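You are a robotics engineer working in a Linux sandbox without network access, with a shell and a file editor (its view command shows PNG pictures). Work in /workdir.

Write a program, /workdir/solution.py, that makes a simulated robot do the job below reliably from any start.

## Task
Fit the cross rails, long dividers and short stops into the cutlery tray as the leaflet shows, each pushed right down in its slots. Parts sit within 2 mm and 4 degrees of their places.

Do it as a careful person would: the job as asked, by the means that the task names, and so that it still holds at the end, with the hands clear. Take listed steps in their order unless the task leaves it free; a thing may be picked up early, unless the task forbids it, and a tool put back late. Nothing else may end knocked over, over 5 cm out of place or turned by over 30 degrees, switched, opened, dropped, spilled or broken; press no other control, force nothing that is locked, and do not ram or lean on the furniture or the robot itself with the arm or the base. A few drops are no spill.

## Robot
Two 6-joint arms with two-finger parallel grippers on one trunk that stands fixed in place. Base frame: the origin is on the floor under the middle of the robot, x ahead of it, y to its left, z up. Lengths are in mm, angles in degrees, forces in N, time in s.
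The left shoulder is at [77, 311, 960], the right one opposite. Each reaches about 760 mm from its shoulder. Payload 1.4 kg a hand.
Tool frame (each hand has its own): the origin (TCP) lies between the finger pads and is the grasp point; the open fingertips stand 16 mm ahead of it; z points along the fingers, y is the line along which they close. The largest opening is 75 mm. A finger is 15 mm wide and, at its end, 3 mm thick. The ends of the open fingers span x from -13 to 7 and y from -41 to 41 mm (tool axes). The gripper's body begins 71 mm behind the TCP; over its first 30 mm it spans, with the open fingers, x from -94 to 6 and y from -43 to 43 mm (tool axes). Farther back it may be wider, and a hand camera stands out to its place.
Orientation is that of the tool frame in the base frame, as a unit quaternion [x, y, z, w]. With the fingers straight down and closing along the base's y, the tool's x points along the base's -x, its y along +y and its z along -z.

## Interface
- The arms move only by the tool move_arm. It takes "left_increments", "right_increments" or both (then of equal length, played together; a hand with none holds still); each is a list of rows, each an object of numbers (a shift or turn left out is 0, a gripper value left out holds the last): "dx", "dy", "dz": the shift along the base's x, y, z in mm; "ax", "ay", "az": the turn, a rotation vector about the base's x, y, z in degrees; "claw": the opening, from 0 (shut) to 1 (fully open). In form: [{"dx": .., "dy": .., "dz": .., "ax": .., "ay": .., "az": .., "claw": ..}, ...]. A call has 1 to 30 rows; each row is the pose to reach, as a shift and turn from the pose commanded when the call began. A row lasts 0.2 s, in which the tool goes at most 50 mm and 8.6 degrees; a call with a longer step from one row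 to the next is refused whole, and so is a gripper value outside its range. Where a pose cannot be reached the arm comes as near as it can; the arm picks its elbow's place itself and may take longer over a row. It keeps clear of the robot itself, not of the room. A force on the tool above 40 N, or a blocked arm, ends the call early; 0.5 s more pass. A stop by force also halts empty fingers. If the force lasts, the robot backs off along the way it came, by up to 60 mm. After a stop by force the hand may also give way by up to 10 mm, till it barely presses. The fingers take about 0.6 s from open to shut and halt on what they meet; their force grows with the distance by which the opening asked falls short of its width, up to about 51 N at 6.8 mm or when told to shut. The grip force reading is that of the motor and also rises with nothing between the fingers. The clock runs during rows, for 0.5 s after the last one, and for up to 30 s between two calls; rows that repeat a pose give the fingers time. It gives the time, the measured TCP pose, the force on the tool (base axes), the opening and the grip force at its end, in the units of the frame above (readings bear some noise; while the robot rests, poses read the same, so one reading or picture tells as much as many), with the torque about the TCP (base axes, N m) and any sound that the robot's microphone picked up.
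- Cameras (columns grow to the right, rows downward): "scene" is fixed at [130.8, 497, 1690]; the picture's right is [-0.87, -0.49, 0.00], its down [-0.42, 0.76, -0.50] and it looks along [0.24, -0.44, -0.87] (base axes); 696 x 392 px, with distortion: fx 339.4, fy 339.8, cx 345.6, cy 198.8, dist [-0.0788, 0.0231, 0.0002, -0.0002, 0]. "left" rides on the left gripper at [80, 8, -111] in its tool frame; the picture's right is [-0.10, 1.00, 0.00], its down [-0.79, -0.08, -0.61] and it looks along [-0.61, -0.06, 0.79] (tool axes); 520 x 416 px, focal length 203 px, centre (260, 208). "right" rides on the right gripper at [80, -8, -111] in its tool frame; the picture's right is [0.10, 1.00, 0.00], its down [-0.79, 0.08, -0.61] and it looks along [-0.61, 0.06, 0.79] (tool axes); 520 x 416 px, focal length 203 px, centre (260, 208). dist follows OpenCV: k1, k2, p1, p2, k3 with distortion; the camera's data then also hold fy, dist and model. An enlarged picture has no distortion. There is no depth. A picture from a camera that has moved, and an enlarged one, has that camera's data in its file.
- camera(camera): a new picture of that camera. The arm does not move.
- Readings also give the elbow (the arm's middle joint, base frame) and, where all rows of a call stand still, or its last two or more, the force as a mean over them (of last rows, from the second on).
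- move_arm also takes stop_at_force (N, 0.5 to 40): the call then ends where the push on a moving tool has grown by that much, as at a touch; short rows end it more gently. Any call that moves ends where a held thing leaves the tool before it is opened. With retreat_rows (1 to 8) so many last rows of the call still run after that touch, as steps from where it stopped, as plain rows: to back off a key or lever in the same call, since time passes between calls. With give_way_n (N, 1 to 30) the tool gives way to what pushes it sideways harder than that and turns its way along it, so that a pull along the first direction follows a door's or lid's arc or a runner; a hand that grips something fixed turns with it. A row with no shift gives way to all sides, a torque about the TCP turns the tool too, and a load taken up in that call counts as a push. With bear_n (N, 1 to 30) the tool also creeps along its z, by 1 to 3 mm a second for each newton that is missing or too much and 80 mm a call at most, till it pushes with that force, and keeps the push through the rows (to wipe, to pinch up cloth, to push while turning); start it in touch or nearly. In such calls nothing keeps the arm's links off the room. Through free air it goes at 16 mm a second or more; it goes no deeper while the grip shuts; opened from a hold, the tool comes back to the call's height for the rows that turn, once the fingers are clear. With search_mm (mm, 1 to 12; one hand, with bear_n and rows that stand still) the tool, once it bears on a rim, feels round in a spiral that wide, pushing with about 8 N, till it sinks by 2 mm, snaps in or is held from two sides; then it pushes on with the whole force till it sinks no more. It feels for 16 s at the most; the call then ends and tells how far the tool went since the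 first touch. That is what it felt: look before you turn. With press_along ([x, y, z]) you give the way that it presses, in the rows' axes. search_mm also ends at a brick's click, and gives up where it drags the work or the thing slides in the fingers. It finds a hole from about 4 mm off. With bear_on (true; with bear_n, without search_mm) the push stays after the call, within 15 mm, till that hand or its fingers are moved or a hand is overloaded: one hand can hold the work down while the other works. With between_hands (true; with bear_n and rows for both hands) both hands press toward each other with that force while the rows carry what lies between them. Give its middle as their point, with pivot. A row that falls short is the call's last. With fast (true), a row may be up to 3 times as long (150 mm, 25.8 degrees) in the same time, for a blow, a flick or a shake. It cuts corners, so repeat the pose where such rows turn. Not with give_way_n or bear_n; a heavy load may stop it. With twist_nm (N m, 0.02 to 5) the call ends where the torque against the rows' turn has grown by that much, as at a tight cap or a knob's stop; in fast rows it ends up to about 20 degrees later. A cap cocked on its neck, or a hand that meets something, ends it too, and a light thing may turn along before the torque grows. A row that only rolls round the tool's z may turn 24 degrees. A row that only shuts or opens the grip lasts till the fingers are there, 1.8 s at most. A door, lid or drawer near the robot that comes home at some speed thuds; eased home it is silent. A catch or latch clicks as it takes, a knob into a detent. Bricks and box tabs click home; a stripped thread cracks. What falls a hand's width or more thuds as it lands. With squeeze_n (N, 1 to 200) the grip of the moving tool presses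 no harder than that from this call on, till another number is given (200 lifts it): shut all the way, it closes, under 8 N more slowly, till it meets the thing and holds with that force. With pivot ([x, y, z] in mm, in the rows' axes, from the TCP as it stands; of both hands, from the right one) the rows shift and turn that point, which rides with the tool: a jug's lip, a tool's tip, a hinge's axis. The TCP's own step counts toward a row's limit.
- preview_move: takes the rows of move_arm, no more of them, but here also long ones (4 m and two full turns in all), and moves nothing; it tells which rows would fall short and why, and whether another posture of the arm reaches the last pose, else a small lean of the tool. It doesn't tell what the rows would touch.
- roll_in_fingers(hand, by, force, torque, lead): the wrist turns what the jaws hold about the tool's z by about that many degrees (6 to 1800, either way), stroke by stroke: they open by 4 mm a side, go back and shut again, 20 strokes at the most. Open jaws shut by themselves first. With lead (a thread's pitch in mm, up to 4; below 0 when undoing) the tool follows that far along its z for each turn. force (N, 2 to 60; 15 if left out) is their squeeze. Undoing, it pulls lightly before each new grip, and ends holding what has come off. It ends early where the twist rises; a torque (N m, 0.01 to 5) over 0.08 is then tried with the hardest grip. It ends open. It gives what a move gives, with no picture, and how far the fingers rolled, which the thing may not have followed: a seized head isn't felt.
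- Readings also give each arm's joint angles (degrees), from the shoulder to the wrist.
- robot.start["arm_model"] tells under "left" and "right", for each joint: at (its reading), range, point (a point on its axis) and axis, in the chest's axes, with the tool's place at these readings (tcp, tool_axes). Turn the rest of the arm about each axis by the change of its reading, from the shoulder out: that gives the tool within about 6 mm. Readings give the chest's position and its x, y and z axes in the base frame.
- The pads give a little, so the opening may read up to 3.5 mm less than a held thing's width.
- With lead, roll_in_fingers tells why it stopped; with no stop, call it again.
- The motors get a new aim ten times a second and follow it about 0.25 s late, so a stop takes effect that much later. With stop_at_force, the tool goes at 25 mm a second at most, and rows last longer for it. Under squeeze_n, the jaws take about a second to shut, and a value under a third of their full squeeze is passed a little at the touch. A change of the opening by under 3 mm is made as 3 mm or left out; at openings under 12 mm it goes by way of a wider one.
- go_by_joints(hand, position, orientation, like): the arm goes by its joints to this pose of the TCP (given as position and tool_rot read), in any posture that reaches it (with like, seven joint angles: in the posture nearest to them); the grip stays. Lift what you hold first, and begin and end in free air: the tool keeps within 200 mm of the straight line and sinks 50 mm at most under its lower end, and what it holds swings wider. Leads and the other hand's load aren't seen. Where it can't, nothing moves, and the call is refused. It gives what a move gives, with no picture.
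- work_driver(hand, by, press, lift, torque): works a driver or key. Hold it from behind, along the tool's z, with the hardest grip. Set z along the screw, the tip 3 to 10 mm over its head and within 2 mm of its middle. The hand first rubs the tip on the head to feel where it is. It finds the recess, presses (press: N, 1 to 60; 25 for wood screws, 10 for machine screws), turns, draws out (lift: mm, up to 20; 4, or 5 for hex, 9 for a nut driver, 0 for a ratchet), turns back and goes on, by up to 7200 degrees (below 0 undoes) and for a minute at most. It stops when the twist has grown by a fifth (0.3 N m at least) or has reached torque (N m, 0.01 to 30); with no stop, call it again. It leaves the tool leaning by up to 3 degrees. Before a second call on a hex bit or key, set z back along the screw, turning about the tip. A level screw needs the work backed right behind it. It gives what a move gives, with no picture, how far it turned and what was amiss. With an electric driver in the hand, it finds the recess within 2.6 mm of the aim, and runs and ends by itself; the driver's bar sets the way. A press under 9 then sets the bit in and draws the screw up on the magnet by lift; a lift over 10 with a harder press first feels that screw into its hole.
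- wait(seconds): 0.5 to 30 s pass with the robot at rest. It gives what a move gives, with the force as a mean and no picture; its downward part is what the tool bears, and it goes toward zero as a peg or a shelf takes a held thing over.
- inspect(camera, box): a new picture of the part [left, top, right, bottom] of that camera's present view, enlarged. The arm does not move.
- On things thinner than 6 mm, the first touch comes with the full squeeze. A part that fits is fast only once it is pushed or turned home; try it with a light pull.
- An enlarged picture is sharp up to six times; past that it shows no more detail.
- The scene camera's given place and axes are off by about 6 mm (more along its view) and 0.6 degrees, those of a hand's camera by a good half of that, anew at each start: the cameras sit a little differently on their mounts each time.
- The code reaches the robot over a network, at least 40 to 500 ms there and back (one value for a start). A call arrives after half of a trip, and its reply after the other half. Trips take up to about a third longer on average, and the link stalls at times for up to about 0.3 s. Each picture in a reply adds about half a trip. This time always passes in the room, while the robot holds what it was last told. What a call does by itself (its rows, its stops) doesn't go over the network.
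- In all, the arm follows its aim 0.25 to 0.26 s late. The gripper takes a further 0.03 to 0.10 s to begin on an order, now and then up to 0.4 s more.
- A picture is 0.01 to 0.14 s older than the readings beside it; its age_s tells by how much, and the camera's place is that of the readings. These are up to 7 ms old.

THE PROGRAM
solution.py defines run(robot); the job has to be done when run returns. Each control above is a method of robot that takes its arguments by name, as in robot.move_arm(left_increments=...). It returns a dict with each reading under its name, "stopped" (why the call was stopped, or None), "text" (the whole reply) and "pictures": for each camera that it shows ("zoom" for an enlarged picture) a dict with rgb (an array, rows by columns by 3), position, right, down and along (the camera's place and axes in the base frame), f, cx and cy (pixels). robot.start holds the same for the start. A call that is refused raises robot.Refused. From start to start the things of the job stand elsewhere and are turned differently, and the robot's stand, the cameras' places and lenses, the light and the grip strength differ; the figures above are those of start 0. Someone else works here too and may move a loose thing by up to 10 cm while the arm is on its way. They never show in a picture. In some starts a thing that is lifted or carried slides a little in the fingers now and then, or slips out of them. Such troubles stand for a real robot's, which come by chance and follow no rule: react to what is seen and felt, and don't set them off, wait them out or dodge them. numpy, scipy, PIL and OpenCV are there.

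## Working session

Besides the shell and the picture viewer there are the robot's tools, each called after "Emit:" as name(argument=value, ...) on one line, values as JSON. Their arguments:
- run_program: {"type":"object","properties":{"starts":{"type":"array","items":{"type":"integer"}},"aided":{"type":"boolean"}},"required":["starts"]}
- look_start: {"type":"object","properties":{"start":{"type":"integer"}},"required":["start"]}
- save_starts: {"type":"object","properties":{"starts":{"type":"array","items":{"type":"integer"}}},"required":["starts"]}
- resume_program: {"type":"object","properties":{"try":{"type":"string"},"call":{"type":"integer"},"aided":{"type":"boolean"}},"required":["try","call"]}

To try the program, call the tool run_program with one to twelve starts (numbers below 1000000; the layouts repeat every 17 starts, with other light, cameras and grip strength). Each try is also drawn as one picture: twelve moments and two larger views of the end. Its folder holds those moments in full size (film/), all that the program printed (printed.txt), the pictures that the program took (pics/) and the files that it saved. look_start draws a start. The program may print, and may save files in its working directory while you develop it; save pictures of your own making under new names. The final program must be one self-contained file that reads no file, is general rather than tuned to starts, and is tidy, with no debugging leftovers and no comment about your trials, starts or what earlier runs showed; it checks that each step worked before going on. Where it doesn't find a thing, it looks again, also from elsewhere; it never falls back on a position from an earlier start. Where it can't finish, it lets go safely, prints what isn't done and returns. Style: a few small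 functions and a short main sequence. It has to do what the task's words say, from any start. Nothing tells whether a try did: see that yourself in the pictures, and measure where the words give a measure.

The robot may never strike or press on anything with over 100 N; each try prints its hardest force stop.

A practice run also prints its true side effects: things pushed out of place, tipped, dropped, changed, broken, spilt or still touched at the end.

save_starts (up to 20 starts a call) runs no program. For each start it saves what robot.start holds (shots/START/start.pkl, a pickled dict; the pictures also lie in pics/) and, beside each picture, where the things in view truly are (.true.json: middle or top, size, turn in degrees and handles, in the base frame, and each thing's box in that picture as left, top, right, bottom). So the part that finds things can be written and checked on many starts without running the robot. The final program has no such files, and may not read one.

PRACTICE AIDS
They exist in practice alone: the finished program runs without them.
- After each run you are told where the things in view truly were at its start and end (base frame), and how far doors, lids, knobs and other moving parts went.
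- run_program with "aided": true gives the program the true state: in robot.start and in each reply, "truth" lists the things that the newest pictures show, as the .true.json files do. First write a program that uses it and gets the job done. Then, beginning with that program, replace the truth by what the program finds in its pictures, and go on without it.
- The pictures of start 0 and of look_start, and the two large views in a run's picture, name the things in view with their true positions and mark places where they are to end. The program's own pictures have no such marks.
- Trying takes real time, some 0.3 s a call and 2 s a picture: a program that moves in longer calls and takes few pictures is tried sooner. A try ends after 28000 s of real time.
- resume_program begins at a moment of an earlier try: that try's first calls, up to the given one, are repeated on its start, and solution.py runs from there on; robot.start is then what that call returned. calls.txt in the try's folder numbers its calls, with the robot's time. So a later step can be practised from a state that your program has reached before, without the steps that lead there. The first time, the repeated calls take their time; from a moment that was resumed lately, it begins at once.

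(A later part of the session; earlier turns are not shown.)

View /tmp/a.png

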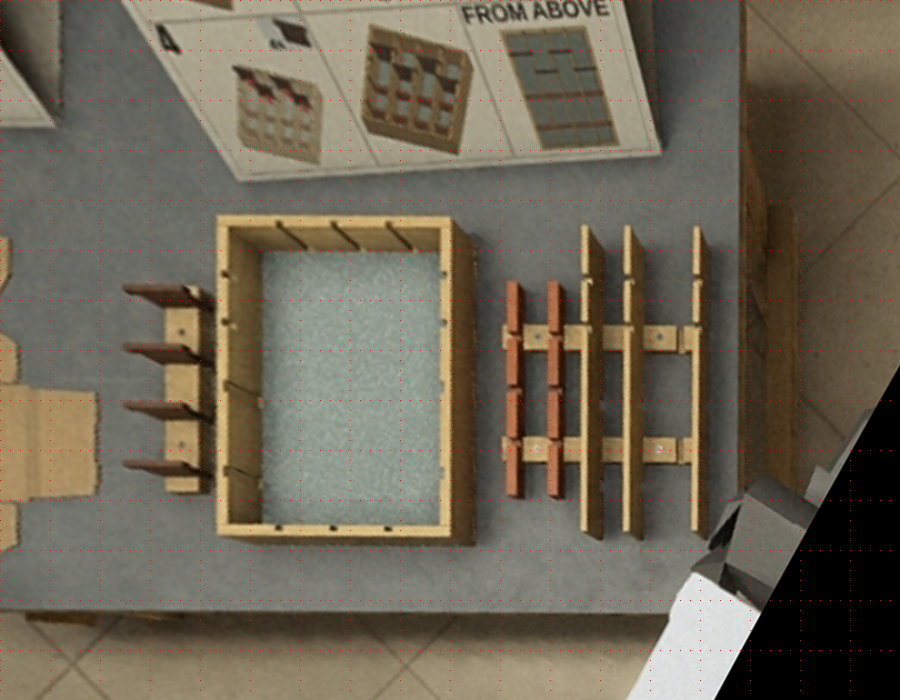

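```bash
cd /workdir; ls; ls dev runs; cat dev/vis.py
```

```text
dev
pics
runs
shots
solution.py
start0
dev:
base.py
draw.py
kin.py
mont.py
util.py
vis.py

runs:
002_start0
003_start13
004_start0
005_start5
006_start1
007_start2
008_start5
import cv2
import numpy as np
from scipy.spatial.transform import Rotation

TABLE_COLOUR = (120, 123, 127)
WOOD = ((225, 190, 120), (130, 98, 54))
FELT = ((180, 196, 196), (130, 98, 54))
RED = ((200, 110, 70), (105, 48, 28))
BROWN = ((118, 76, 60), (62, 37, 27))
RAIL_X, STOP_X, DIVIDER_Y = (-90, -10), (50, 95), (51.5, 0, -51.5)


def pose(position=(0, 0, 0), turn=(0, 0, 0)):
    matrix = np.eye(4)
    matrix[:3, :3] = Rotation.from_rotvec(turn, degrees=True).as_matrix()
    matrix[:3, 3] = position
    return matrix


def twist(matrix):
    return np.r_[matrix[:3, 3], Rotation.from_matrix(matrix[:3, :3]).as_rotvec(degrees=True)]


def apply(matrix, points):
    return np.asarray(points, float) @ matrix[:3, :3].T + matrix[:3, 3]


def unit(vectors):
    return vectors / (np.linalg.norm(vectors, axis=-1, keepdims=True) + 1e-12)


inv = np.linalg.inv


class Shape:
    """A block with cuts, as boxes and as points along its edges. The origin is the middle of its foot."""

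    def __init__(self, name, size, cuts, colours, spacing):
        self.name, self.size, self.colours = name, np.array(size, float), colours
        x, y, z = self.size
        block = np.array([(-x / 2, x / 2), (-y / 2, y / 2), (0, z)])
        cuts = np.sort(np.array(cuts, float), axis=2).clip(block[:, :1], block[:, 1:])
        grid = [np.unique(np.r_[block[a], cuts[:, a].ravel()]) for a in range(3)]
        middles = np.stack(np.meshgrid(*[(g[1:] + g[:-1]) / 2 for g in grid], indexing='ij'), -1)[..., None, :]
        solid = ~((middles > cuts[:, :, 0]) & (middles < cuts[:, :, 1])).all(-1).any(-1)
        self.boxes = self.merge_cells(grid, solid.copy())
        self.points, self.tangents = self.sample_edges(grid, np.pad(solid, 1).astype(int), spacing)

    @staticmethod
    def merge_cells(grid, solid):
        boxes = []
        while solid.any():
            low = np.argwhere(solid)[0]
            high = low + 1
            for axis in np.eye(3, dtype=int):
                while (high + axis <= solid.shape).all() and solid[tuple(map(slice, low, high + axis))].all():
                    high = high + axis
            solid[tuple(map(slice, low, high))] = False
            boxes.append([[grid[a][corner[a]] for a in range(3)] for corner in (low, high)])
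        return np.array(boxes)

    @staticmethod
    def sample_edges(grid, solid, spacing):
        points, tangents = [], []
        for axis in range(3):
            b, c = [a for a in range(3) if a != axis]
            cells = np.moveaxis(solid, axis, -1)
            odd = (cells[1:, 1:] + cells[:-1, 1:] + cells[1:, :-1] + cells[:-1, :-1]) % 2
            for i, j in np.argwhere(odd.any(-1)):
                for low, high in grid[axis][np.flatnonzero(np.diff(odd[i, j]))].reshape(-1, 2):
                    for along in np.linspace(low + 1.5, high - 1.5, max(3, int((high - low) / spacing))):
                        point = np.zeros(3)
                        point[[axis, b, c]] = along, grid[b][i], grid[c][j]
                        points.append(point)
                        tangents.append(np.eye(3)[axis])
        return np.array(points), np.array(tangents)


def span(middle, width):
    return middle - width / 2, middle + width / 2


TRAY = Shape('tray', (300, 220, 56),
             [((-140, 140), (-100, 100), (6, 56))]
             + [(span(x, 10.8), (-104, 104), (6, 56)) for x in RAIL_X]
             + [(span(x, 6.8), (-106, 106), (44, 56)) for x in STOP_X]
             + [((-144, 144), span(y, 6.8), (6, 56)) for y in DIVIDER_Y], WOOD, 6)
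RAIL = Shape('cross rail', (207, 10, 22), [(span(x, 6.8), (-5, 5), (11, 22)) for x in DIVIDER_Y], RED, 4)
DIVIDER = Shape('long divider', (287, 6, 50),
                [(span(x, 10.8), (-3, 3), (0, 11)) for x in RAIL_X]
                + [(span(x, 6.8), (-3, 3), (38, 50)) for x in STOP_X], WOOD, 5)
STOP = Shape('short stop', (56, 6, 50), [((s * 22, s * 28), (-3, 3), (0, 38)) for s in (1, -1)], BROWN, 2.5)


class Thing:
    def __init__(self, shape, place):
        self.shape, self.pose = shape, place


class View:
    """A picture with its lens; eye is the pose of the camera (x right, y down, z ahead)."""

    def __init__(self, picture):
        self.rgb = picture['rgb'].astype(np.float32)
        self.eye = pose(picture['position'])
        self.eye[:3, :3] = Rotation.from_matrix(np.c_[picture['right'], picture['down'], picture['along']]).as_matrix()
        self.focal = np.array([picture['f'], picture.get('fy', picture['f'])])
        self.centre = np.array([picture['cx'], picture['cy']]) - 0.5
        self.radial = picture.get('dist', (0, 0))[:2]
        self.size = np.array(self.rgb.shape[1::-1])

    def project(self, points):
        local = apply(inv(self.eye), points)
        flat = local[..., :2] / np.maximum(local[..., 2:], 1)
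        r2 = np.minimum((flat ** 2).sum(-1, keepdims=True), 2)
        return flat * (1 + self.radial[0] * r2 + self.radial[1] * r2 ** 2) * self.focal + self.centre

    def inside(self, pixels, margin=3):
        return ((pixels > margin) & (pixels < self.size - 1 - margin)).all(-1)


def sample(image, pixels):
    pixels = pixels.astype(np.float32)
    return cv2.remap(image, pixels[..., 0], pixels[..., 1], cv2.INTER_LINEAR, borderMode=cv2.BORDER_REPLICATE)


def cast(origin, targets, things):
    """For rays through the targets: how far they get (1 at the target) and the colour that they meet."""
    reach = np.full(len(targets), np.inf)
    colour = np.tile(np.array(TABLE_COLOUR, float), (len(targets), 1))
    for thing in things:
        back = inv(thing.pose)
        start = apply(back, origin)
        rays = apply(back, targets) - start + 1e-9
        ends = ((thing.shape.boxes - start)[:, :, :, None] / rays.T).astype(np.float32)
        entries, leave = np.minimum(ends[:, 0], ends[:, 1]), np.maximum(ends[:, 0], ends[:, 1]).min(1)
        enter = entries.max(1)
        enter = np.where((enter < leave) & (enter > 0), enter, np.inf)
        first, index = enter.argmin(0), np.arange(len(targets))
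        distance = enter[first, index]
        top = np.abs(thing.pose[2, entries[first, :, index].argmax(1)]) > 0.7
        shade = np.where(top[:, None], *thing.shape.colours)
        if thing.shape is TRAY:
            shade[top & (start[2] + np.minimum(distance, 9) * rays[:, 2] < 7)] = FELT[0]
        nearer = distance < reach
        reach[nearer], colour[nearer] = distance[nearer], shade[nearer]
    return reach, colour


def visible_edges(view, movers, things):
    """Edge points of the movers that the view shows, their normals in the picture and the colour step across."""
    points = np.vstack([apply(m.pose, m.shape.points) for m in movers])
    tangents = np.vstack([m.shape.tangents @ m.pose[:3, :3].T for m in movers])
    origin = view.eye[:3, 3]
    keep = view.inside(view.project(points)) & (np.abs((unit(points - origin) * tangents).sum(1)) < 0.97)
    points, tangents = points[keep], tangents[keep]
    distance = np.linalg.norm(points - origin, axis=1)
    keep = cast(origin, points, things)[0] > 1 - 0.5 / distance
    points, tangents, distance = points[keep], tangents[keep], distance[keep]
    aside = unit(np.cross(tangents, points - origin)) * np.maximum(0.6, 1.2 * distance / view.focal[0])[:, None]
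    step = np.log(cast(origin, points + aside, things)[1] / cast(origin, points - aside, things)[1])
    keep = np.linalg.norm(step, axis=1) > 0.3
    points, tangents, aside, step = points[keep], tangents[keep], aside[keep], step[keep]
    pixels = view.project(points)
    normals = unit(view.project(points + 0.1 * tangents) - pixels)[:, ::-1] * (1, -1)
    normals *= np.sign(((view.project(points + aside) - pixels) * normals).sum(1, keepdims=True))
    return points, normals, unit(step)


def find_edges(view, pixels, normals, steps, reach):
    """How far along each normal the expected colour step lies, and how clear it is (0 to 1)."""
    offsets = np.arange(-reach - 2, reach + 2.01, 0.5)
    line = pixels[:, None] + offsets[:, None] * normals[:, None]
    along = (normals[:, ::-1] * (1, -1))[:, None]
    colours = sum(sample(view.rgb, line + shift * along) for shift in (-1.5, 0, 1.5)) / 3
    rise = colours[:, 4:] + colours[:, 3:-1] - colours[:, 1:-3] - colours[:, :-4]
    level = colours.mean(1, keepdims=True) + 15
    rise = (rise / level * steps[:, None]).sum(-1)
    before, here, after = rise[:, :-2], rise[:, 1:-1], rise[:, 2:]
    offsets = offsets[3:-3]
    clear = np.where((here >= before) & (here > after), np.clip(here / 0.5, 0, 2), 0)
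    best = (np.sqrt(clear) * np.exp(-(offsets / (reach + 1)) ** 2)).argmax(1)
    before, here, after, clear = (a[np.arange(len(best)), best] for a in (before, here, after, clear))
    fraction = np.clip((before - after) / (2 * np.minimum(before - 2 * here + after, -1e-9)), -1, 1)
    return offsets[best] + 0.5 * fraction, np.clip(clear * 1.3 - 0.3, 0, 1)


def match(views, movers, things, frame, spread, reaches=(6, 3, 2)):
    return fit_edges([(view, *visible_edges(view, movers, things)) for view in views], frame, spread, reaches)


def fit_edges(edges, frame, spread, reaches):
    """The rigid motion that lays the movers on their edges, and the share of the edges that then fit.

    spread is the expected size of its shifts (mm) and turns (degrees) in the given frame."""
    motion, state = np.eye(4), np.zeros(6)
    edges = [edge for edge in edges if len(edge[1])]
    if sum(len(edge[1]) for edge in edges) < 12:
        return motion, 0.0, np.eye(6)
    prior = np.diag(1 / np.array(spread, float) ** 2)
    nudges = [frame @ pose(*np.split(0.01 * e, 2)) @ inv(frame) for e in np.eye(6)]
    for reach in reaches:
        slopes, gaps, clear = [], [], []
        for view, points, normals, steps in edges:
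            points = apply(motion, points)
            pixels = view.project(points)
            gap, weight = find_edges(view, pixels, normals, steps, reach)
            slopes.append(np.transpose([((view.project(apply(n, points)) - pixels) * normals).sum(1) / 0.01 for n in nudges]))
            gaps.append(gap)
            clear.append(weight)
        slopes, gaps, clear = np.vstack(slopes), np.concatenate(gaps), np.concatenate(clear)
        change = np.zeros(6)
        for scale in np.geomspace(reach, max(0.5, reach / 5), 6):
            weight = clear / (1 + ((gaps - slopes @ change) / scale) ** 2) ** 2 / (2 * scale) ** 2
            normal = (slopes.T * weight) @ slopes + prior
            change = np.linalg.solve(normal, (slopes.T * weight) @ gaps - prior @ state)
        state += change
        motion = frame @ pose(state[:3], state[3:]) @ inv(frame)
    share = np.mean((np.abs(gaps - slopes @ change) < 1.2) & (clear > 0.1))
    return motion, share, inv(normal)


def slide_eye(view, movers, things, reach, rolls):
    """Pan, tilt and roll the camera until the movers' edges lie on the picture's."""
    points, normals, steps = visible_edges(view, movers, things)
    if len(points) < 12:
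        return
    chosen = slice(None, None, max(1, len(points) // 300))
    points, normals, steps = apply(inv(view.eye), points[chosen]), normals[chosen], steps[chosen]
    soft = np.log(cv2.GaussianBlur(view.rgb, (0, 0), 1.5) + 15)
    stride = np.degrees(3 / view.focal[0])
    pans = np.arange(-reach, reach + 1e-6, stride)
    turns = np.stack(np.meshgrid(pans, pans, rolls), -1).reshape(-1, 3)
    matrices = Rotation.from_rotvec(turns, degrees=True).as_matrix()
    pixels = view.project(apply(view.eye, points @ matrices))
    rise = ((sample(soft, pixels + 2 * normals) - sample(soft, pixels - 2 * normals)) * steps).sum(-1)
    score = (np.clip(rise, -0.1, 0.35) * view.inside(pixels)).mean(1)
    view.eye = view.eye @ pose(turn=turns[score.argmax()])


def locate_eye(views, movers, things, spread=(10, 10, 10, 4, 4, 4), reaches=(6, 3, 2)):
    motion, share, cov = match(views, movers, things, views[0].eye, spread, reaches)
    eye = inv(motion) @ views[0].eye
    for view in views:
        view.eye = eye
    return share, cov
```

```bash
cd /workdir; cat dev/kin.py dev/base.py dev/draw.py dev/util.py dev/mont.py; cat solution.py
```

```text
import numpy as np, pickle
from scipy.spatial.transform import Rotation as Rot
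from scipy.optimize import least_squares
J=[0,1,3,4,5,6]
def rodr(ax,a):
    K=np.array([[0,-ax[2],ax[1]],[ax[2],0,-ax[0]],[-ax[1],ax[0],0]])
    return np.eye(3)+np.sin(a)*K+(1-np.cos(a))*K@K
class Chain:
    def __init__(s,start,side):
        m=start['arm_model'][side]
        s.at=np.array(m['at'])[J]; s.rng=np.array(m['range'])[J]
        s.pt=np.array(m['point'])[J]+start['chest position']; s.ax=np.array(m['axis'])[J]
        s.ax/=np.linalg.norm(s.ax,axis=1)[:,None]
        s.tcp=np.array(m['tcp'])+start['chest position']; s.R=np.array(m['tool_axes']).T
    def fk(s,q,full=False):
        R=np.eye(3); t=np.zeros(3); pts=[];axs=[]
        for p,a,d in zip(s.pt,s.ax,np.radians(q-s.at)):
            pts.append(R@p+t); axs.append(R@a)
            Q=rodr(a,d); t=t+R@(p-Q@p); R=R@Q
        if full: return R@s.tcp+t,R@s.R,np.array(pts),np.array(axs)
        return R@s.tcp+t,R@s.R
    def ik(s,p,R,q=None):
        q=s.at.copy() if q is None else q.copy()
        for it in range(60):
            P,Q,pts,axs=s.fk(q,True)
            e=np.r_[p-P,200*Rot.from_matrix(R@Q.T).as_rotvec()]
            if np.linalg.norm(e)<0.05: break
            Jm=np.vstack([np.cross(axs,P-pts).T,200*axs.T])
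            dq=np.degrees(Jm.T@np.linalg.solve(Jm@Jm.T+100*np.eye(6),e))
            dq*=min(1,20/np.abs(dq).max())
            q=np.clip(q+dq,s.rng[:,0],s.rng[:,1])
        return q,np.linalg.norm(e)
def rz(a): return Rot.from_euler('z',a,degrees=True).as_matrix()
def ry(a): return Rot.from_euler('y',a,degrees=True).as_matrix()
def rx(a): return Rot.from_euler('x',a,degrees=True).as_matrix()
DOWN=np.diag([-1.,1,-1])
def tool(head,lean): return rz(head)@ry(-lean)@DOWN
if __name__=='__main__':
    np.set_printoptions(precision=1,suppress=True,linewidth=200)
    st=pickle.load(open('shots/0/start.pkl','rb'))
    C={s:Chain(st,s) for s in('left','right')}
    print(C['right'].ik(np.array([449.4,-199.3,899.3]),Rot.from_quat([0,1,.002,.003]).as_matrix()))
    def show(name,side,p,head):
        out=[]
        for lean in (0,10,20,30,40,50):
            q,e=C[side].ik(np.array(p,float),tool(head,lean))
            out.append('%d:%s'%(lean,'--' if e>1 else 'el%.0f w%.0f,%.0f,%.0f'%(q[2],q[3],q[4],q[5])))
        print(name,side,p,head,' | '.join(out))
    for z in (780,860):
      for tx,ty in ((545,35),(445,35),(345,-165)):
        show('rail pick','right',(tx,ty-155,z),0)
        show('div pick','right',(tx,ty-315,z),0)
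        show('div place','right',(tx,ty+52,z),0)
        show('rail place','right',(tx,ty,z),90)
        show('rail place','right',(tx-80,ty,z),90)
        show('stop pick','left',(tx+83,ty+172,z),-90)
        show('stop place','left',(tx+90,ty-78,z),-90)
        show('stop place','left',(tx+90,ty+78,z),-90)
        show('stop place','right',(tx+90,ty-78,z),90)
        print()
import numpy as np
from scipy.spatial.transform import Rotation as Rot
def rz(a): return Rot.from_euler('z',a,degrees=True).as_matrix()
def ry(a): return Rot.from_euler('y',a,degrees=True).as_matrix()
def rx(a): return Rot.from_euler('x',a,degrees=True).as_matrix()
DOWN=np.diag([-1.,1,-1])
def tool(head,lean): return rz(head)@ry(-lean)@DOWN
def rv(R): return Rot.from_matrix(R).as_rotvec(degrees=True)
class Arm:
    def __init__(s, robot, side):
        s.robot=robot; s.side=side; s.r=robot.start
    def pose(s):
        return np.array(s.r[s.side+'_position']), Rot.from_quat(s.r[s.side+'_tool_rot']).as_matrix()
    def go(s,p,R=None,claw=None,step=40,ang=8,hold=0,**kw):
        p=np.array(p,float)
        if R is None: R=s.pose()[1]
        while True:
            q,Q=s.pose()
            d=p-q; a=rv(R@Q.T)
            n=max(1,int(np.ceil(max(np.linalg.norm(d)/step,np.linalg.norm(a)/ang))))
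            m=min(n,30-hold)
            rows=[]
            for i in list(range(1,m+1))+[m]*hold:
                row=dict(zip(['dx','dy','dz','ax','ay','az'],map(float,np.r_[d,a]*i/n)))
                if claw is not None: row['claw']=claw
                rows.append(row)
            s.r=s.robot.move_arm(**{s.side+'_increments':rows},**kw)
            if m==n or s.r['stopped']: break
        q,Q=s.pose()
        print(s.side,'cmd',p.round(1),'err',(q-p).round(1),rv(Q@R.T).round(2),'F',s.r[s.side+'_wrist_force'],'w',s.r[s.side+'_gripper_width'],s.r['stopped'])
        extra=[l for l in s.r['text'].split('\n') if not l.startswith(('left','right','time','chest'))]
        if extra: print(extra)
        return s.r
def project(pic,P):
    d=np.asarray(P,float)-pic['position']
    z=d@pic['along']
    return np.stack([pic['cx']+pic['f']*(d@pic['right'])/z,pic['cy']+pic.get('fy',pic['f'])*(d@pic['down'])/z],-1)
def zoom(robot,cam,pic,P,k):
    u,v=project(pic,P); h,w=pic['rgb'].shape[:2]
    u=np.clip(u,w/k/2,w-w/k/2); v=np.clip(v,h/k/2,h-h/k/2)
    return robot.inspect(camera=cam,box=[int(u-w/k/2),int(v-h/k/2),int(u+w/k/2),int(v+h/k/2)])['pictures']['zoom']
import cv2, numpy as np
def overlay(V,view,movers,things,scale=1.5):
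    im=cv2.resize(view.rgb.astype(np.uint8)[:,:,::-1],None,fx=scale,fy=scale,interpolation=cv2.INTER_CUBIC)
    pts,nor,st=V.visible_edges(view,movers,things)
    if len(pts)==0: return im
    px=view.project(pts); gap,w=V.find_edges(view,px,nor,st,2)
    for p,g,c in zip(px,gap,w):
        q=((p+0.5)*scale-0.5)*16
        cv2.circle(im,(int(q[0]),int(q[1])),16,(0,255,0) if abs(g)<1.2 and c>.1 else (255,0,255),-1,cv2.LINE_AA,4)
    return im
def truth_things(V,th):
    S={'cutlery tray':(V.TRAY,90),'cross rail':(V.RAIL,0),'long divider':(V.DIVIDER,90),'short stop':(V.STOP,0)}
    out=[]
    for t in th:
        if t['name'] in S:
            s,a=S[t['name']]
            out.append(V.Thing(s,V.pose((t['centre'][0],t['centre'][1],t['foot_top_z'][0]),(0,0,t['yaw']+a))))
    return out
def start_things(V,i):
    import json
    th={}
    for c in ['scene','left','right']:
        for t in json.load(open(f'/workdir/shots/{i%17}/pics/000_{c}.true.json'))['things']: th[(t['name'],tuple(t['centre']))]=t
    return truth_things(V,list(th.values()))
import json, cv2, numpy as np
def load(f):
    f=f.replace('.png','')
    d=json.load(open(f+'.json'))
    for k in ('position','right','down','along'): d[k]=np.array(d[k],float)
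    d['rgb']=cv2.imread(f+'.png')[:,:,::-1].copy()
    return d
def project(pic,P):
    d=np.asarray(P,float)-pic['position']
    z=d@pic['along']; x=(d@pic['right'])/z; y=(d@pic['down'])/z
    if 'dist' in pic:
        k=pic['dist']; r2=x*x+y*y; g=1+k[0]*r2+k[1]*r2*r2; x,y=x*g,y*g
    return np.stack([pic['cx']+pic['f']*x,pic['cy']+pic.get('fy',pic['f'])*y],-1)
def ortho(pic,o,ex,ey,xr,yr,s):
    X,Y=np.meshgrid(np.arange(xr[0],xr[1],1/s),np.arange(yr[0],yr[1],1/s))
    P=np.array(o,float)+X[...,None]*np.array(ex,float)+Y[...,None]*np.array(ey,float)
    uv=(project(pic,P)-0.5).astype(np.float32)
    return cv2.remap(pic['rgb'],uv[...,0],uv[...,1],cv2.INTER_CUBIC)
def profile_edges(im,row,s,x0,th=6,half=2):
    g=im[row-half:row+half+1].astype(float).mean(0)
    d=np.linalg.norm(cv2.GaussianBlur(np.gradient(g,axis=0),(1,5),1),axis=1)
    return [(round(x0+(i+(d[i-1]-d[i+1])/(2*(d[i-1]-2*d[i]+d[i+1])))/s,1),int(d[i])) for i in range(1,len(d)-1) if d[i]>th and d[i]>d[i-1] and d[i]>=d[i+1]]
import sys, cv2, numpy as np
def mont(files, out, cols=2, scale=1.0):
    ims=[cv2.imread(f) if isinstance(f,str) else f for f in files]
    ims=[cv2.resize(i,None,fx=scale,fy=scale,interpolation=cv2.INTER_CUBIC if scale>1 else cv2.INTER_AREA) if scale!=1 else i for i in ims]
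    h=max(i.shape[0] for i in ims); w=max(i.shape[1] for i in ims)
    rows=(len(ims)+cols-1)//cols
    M=np.zeros((rows*h,cols*w,3),np.uint8)
    for k,i in enumerate(ims):
        M[k//cols*h:k//cols*h+i.shape[0],k%cols*w:k%cols*w+i.shape[1]]=i
    cv2.imwrite(out,M)
if __name__=='__main__':
    mont(sys.argv[4:],sys.argv[1],int(sys.argv[2]),float(sys.argv[3]))
import numpy as np
from scipy.spatial.transform import Rotation as Rot
def rz(a): return Rot.from_euler('z',a,degrees=True).as_matrix()
def ry(a): return Rot.from_euler('y',a,degrees=True).as_matrix()
def rx(a): return Rot.from_euler('x',a,degrees=True).as_matrix()
DOWN=np.diag([-1.,1,-1])
def tool(head,lean): return rz(head)@ry(-lean)@DOWN
def rv(R): return Rot.from_matrix(R).as_rotvec(degrees=True)
class Arm:
    def __init__(s, robot, side):
        s.robot=robot; s.side=side; s.r=robot.start
    def pose(s):
        return np.array(s.r[s.side+'_position']), Rot.from_quat(s.r[s.side+'_tool_rot']).as_matrix()
    def go(s,p,R=None,claw=None,step=40,ang=8,hold=0,**kw):
        p=np.array(p,float)
        if R is None: R=s.pose()[1]
        while True:
            q,Q=s.pose()
            d=p-q; a=rv(R@Q.T)
            n=max(1,int(np.ceil(max(np.linalg.norm(d)/step,np.linalg.norm(a)/ang))))
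            m=min(n,30-hold)
            rows=[]
            for i in list(range(1,m+1))+[m]*hold:
                row=dict(zip(['dx','dy','dz','ax','ay','az'],map(float,np.r_[d,a]*i/n)))
                if claw is not None: row['claw']=claw
                rows.append(row)
            s.r=s.robot.move_arm(**{s.side+'_increments':rows},**kw)
            if m==n or s.r['stopped']: break
        q,Q=s.pose()
        print(s.side,'cmd',p.round(1),'err',(q-p).round(1),rv(Q@R.T).round(2),'F',s.r[s.side+'_wrist_force'],'w',s.r[s.side+'_gripper_width'],s.r['stopped'])
        extra=[l for l in s.r['text'].split('\n') if not l.startswith(('left','right','time','chest'))]
        if extra: print(extra)
        return s.r
def project(pic,P):
    d=np.asarray(P,float)-pic['position']
    z=d@pic['along']
    return np.stack([pic['cx']+pic['f']*(d@pic['right'])/z,pic['cy']+pic.get('fy',pic['f'])*(d@pic['down'])/z],-1)
def zoom(robot,cam,pic,P,k):
    u,v=project(pic,P); h,w=pic['rgb'].shape[:2]
    u=np.clip(u,w/k/2,w-w/k/2); v=np.clip(v,h/k/2,h-h/k/2)
    return robot.inspect(camera=cam,box=[int(u-w/k/2),int(v-h/k/2),int(u+w/k/2),int(v+h/k/2)])['pictures']['zoom']
import pickle
def run(robot):
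    R=Arm(robot,'right'); L=Arm(robot,'left')
    s=robot.start['pictures']['scene']
    log=[]
    L.go([250,400,1000],DOWN)
    for h,c in ((0,1.0),(0,0.0),(90,0.0),(90,0.4)):
        R.go((400,-40,900),tool(h,0),claw=c,hold=4)
        z=zoom(robot,'scene',s,(400,-40,945),4)
        w=robot.inspect(camera='right',box=[173,130,347,269])['pictures']['zoom']
        log.append((R.r,z,w))
    pickle.dump(log,open('log.pkl','wb'))
```

View /workdir/start0/pics/000_scene.png

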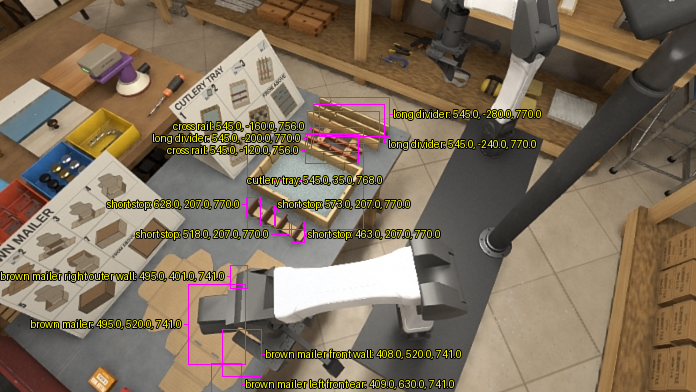

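```bash
cd /workdir; python3 dev/mont.py /tmp/m.png 3 0.9 shots/{0,1,2,3,4,5,6,7,8}/pics/000_scene.png; python3 dev/mont.py /tmp/m2.png 3 0.9 shots/{9,10,11,12,13,14,15,16}/pics/000_scene.png; cat shots/2/pics/000_scene.true.json | head -c 2500; ls runs/*
```

```text
{"time_s": 0.0, "things": [{"name": "cutlery tray", "centre": [445.0, 35.0, 768.0], "size": [220.0, 300.0, 56.0], "yaw": -90.0, "tilt": 0, "foot_top_z": [740.0, 796.0], "box": [280, 182, 421, 277]}, {"name": "cross rail", "centre": [445.0, -120.0, 756.0], "size": [207.0, 10.0, 22.0], "yaw": 0.0, "tilt": 0, "foot_top_z": [745.0, 767.0], "box": [335, 183, 407, 201]}, {"name": "cross rail", "centre": [445.0, -160.0, 756.0], "size": [207.0, 10.0, 22.0], "yaw": 0.0, "tilt": 0, "foot_top_z": [745.0, 767.0], "box": [340, 176, 411, 197]}, {"name": "long divider", "centre": [445.0, -200.0, 770.0], "size": [6.0, 287.0, 50.0], "yaw": -90.0, "tilt": 0, "foot_top_z": [745.0, 795.0], "box": [332, 159, 429, 192]}, {"name": "long divider", "centre": [445.0, -240.0, 770.0], "size": [6.0, 287.0, 50.0], "yaw": -90.0, "tilt": 0, "foot_top_z": [745.0, 795.0], "box": [336, 151, 431, 184]}, {"name": "long divider", "centre": [450.0, -307.0, 765.0], "size": [6.0, 287.0, 50.0], "yaw": -91.0, "tilt": 0, "foot_top_z": [740.0, 790.0], "box": [343, 141, 434, 173]}, {"name": "short stop", "centre": [363.0, 207.0, 770.0], "size": [56.0, 6.0, 50.0], "yaw": -90.0, "tilt": 0, "foot_top_z": [745.0, 795.0], "box": [358, 265, 369, 295]}, {"name": "short stop", "centre": [418.0, 207.0, 770.0], "size": [56.0, 6.0, 50.0], "yaw": -90.0, "tilt": 0, "foot_top_z": [745.0, 795.0], "box": [334, 259, 346, 290]}, {"name": "short stop", "centre": [473.0, 207.0, 770.0], "size": [56.0, 6.0, 50.0], "yaw": -90.0, "tilt": 0, "foot_top_z": [745.0, 795.0], "box":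 [311, 254, 323, 284]}, {"name": "short stop", "centre": [528.0, 207.0, 770.0], "size": [56.0, 6.0, 50.0], "yaw": -90.0, "tilt": 0, "foot_top_z": [745.0, 795.0], "box": [289, 248, 301, 278]}, {"name": "brown mailer right inner wall", "centre": [395.0, 334.0, 741.0], "handles": [[395.0, 312.0, 741.0]], "moves": "turns", "axis": [-1.0, 0.0, 0.0], "pivot": [395.0, 364.0, 741.0], "now": 0.0, "shut_open": [90.0, 0.0], "box": [301, 312, 358, 347]}, {"name": "brown mailer right wall top", "centre": [395.0, 367.0, 741.0], "moves": "turns", "axis": [-1.0, 0.0, 0.0], "pivot": [395.0, 371.0, 741.0], "now": 0.0, "shut_open": [90.0, 0.0], "box": [300, 333, 350, 350]}, {"name": "brown mailer right front ear", "centre": [309.0, 410.0, 741.0], "handles": [[313.0, 391.0, 741.0]], "moves": "turns", "axis": [-1.0, 0.0, 0.0], "pivot": [307.0, 435.0, 741.0], "now": -0.0, "shut_open": [90.0, 0.0], "box": [340, 356, 371, 385]}, {"name": "brown mailer right outer wall", "centrruns/002_start0:
calls.txt
film
film.png
pics
printed.txt
solution.py

runs/003_start13:
pics

runs/004_start0:
calls.txt
film
film.png
pics
printed.txt
solution.py

runs/005_start5:
calls.txt
film
film.png
pics
printed.txt
solution.py

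runs/006_start1:
calls.txt
film
film.png
pics
printed.txt
solution.py

runs/007_start2:
calls.txt
film
film.png
log.pkl
pics
printed.txt
solution.py

runs/008_start5:
calls.txt
film
film.png
log.pkl
pics
printed.txt
solution.py
```

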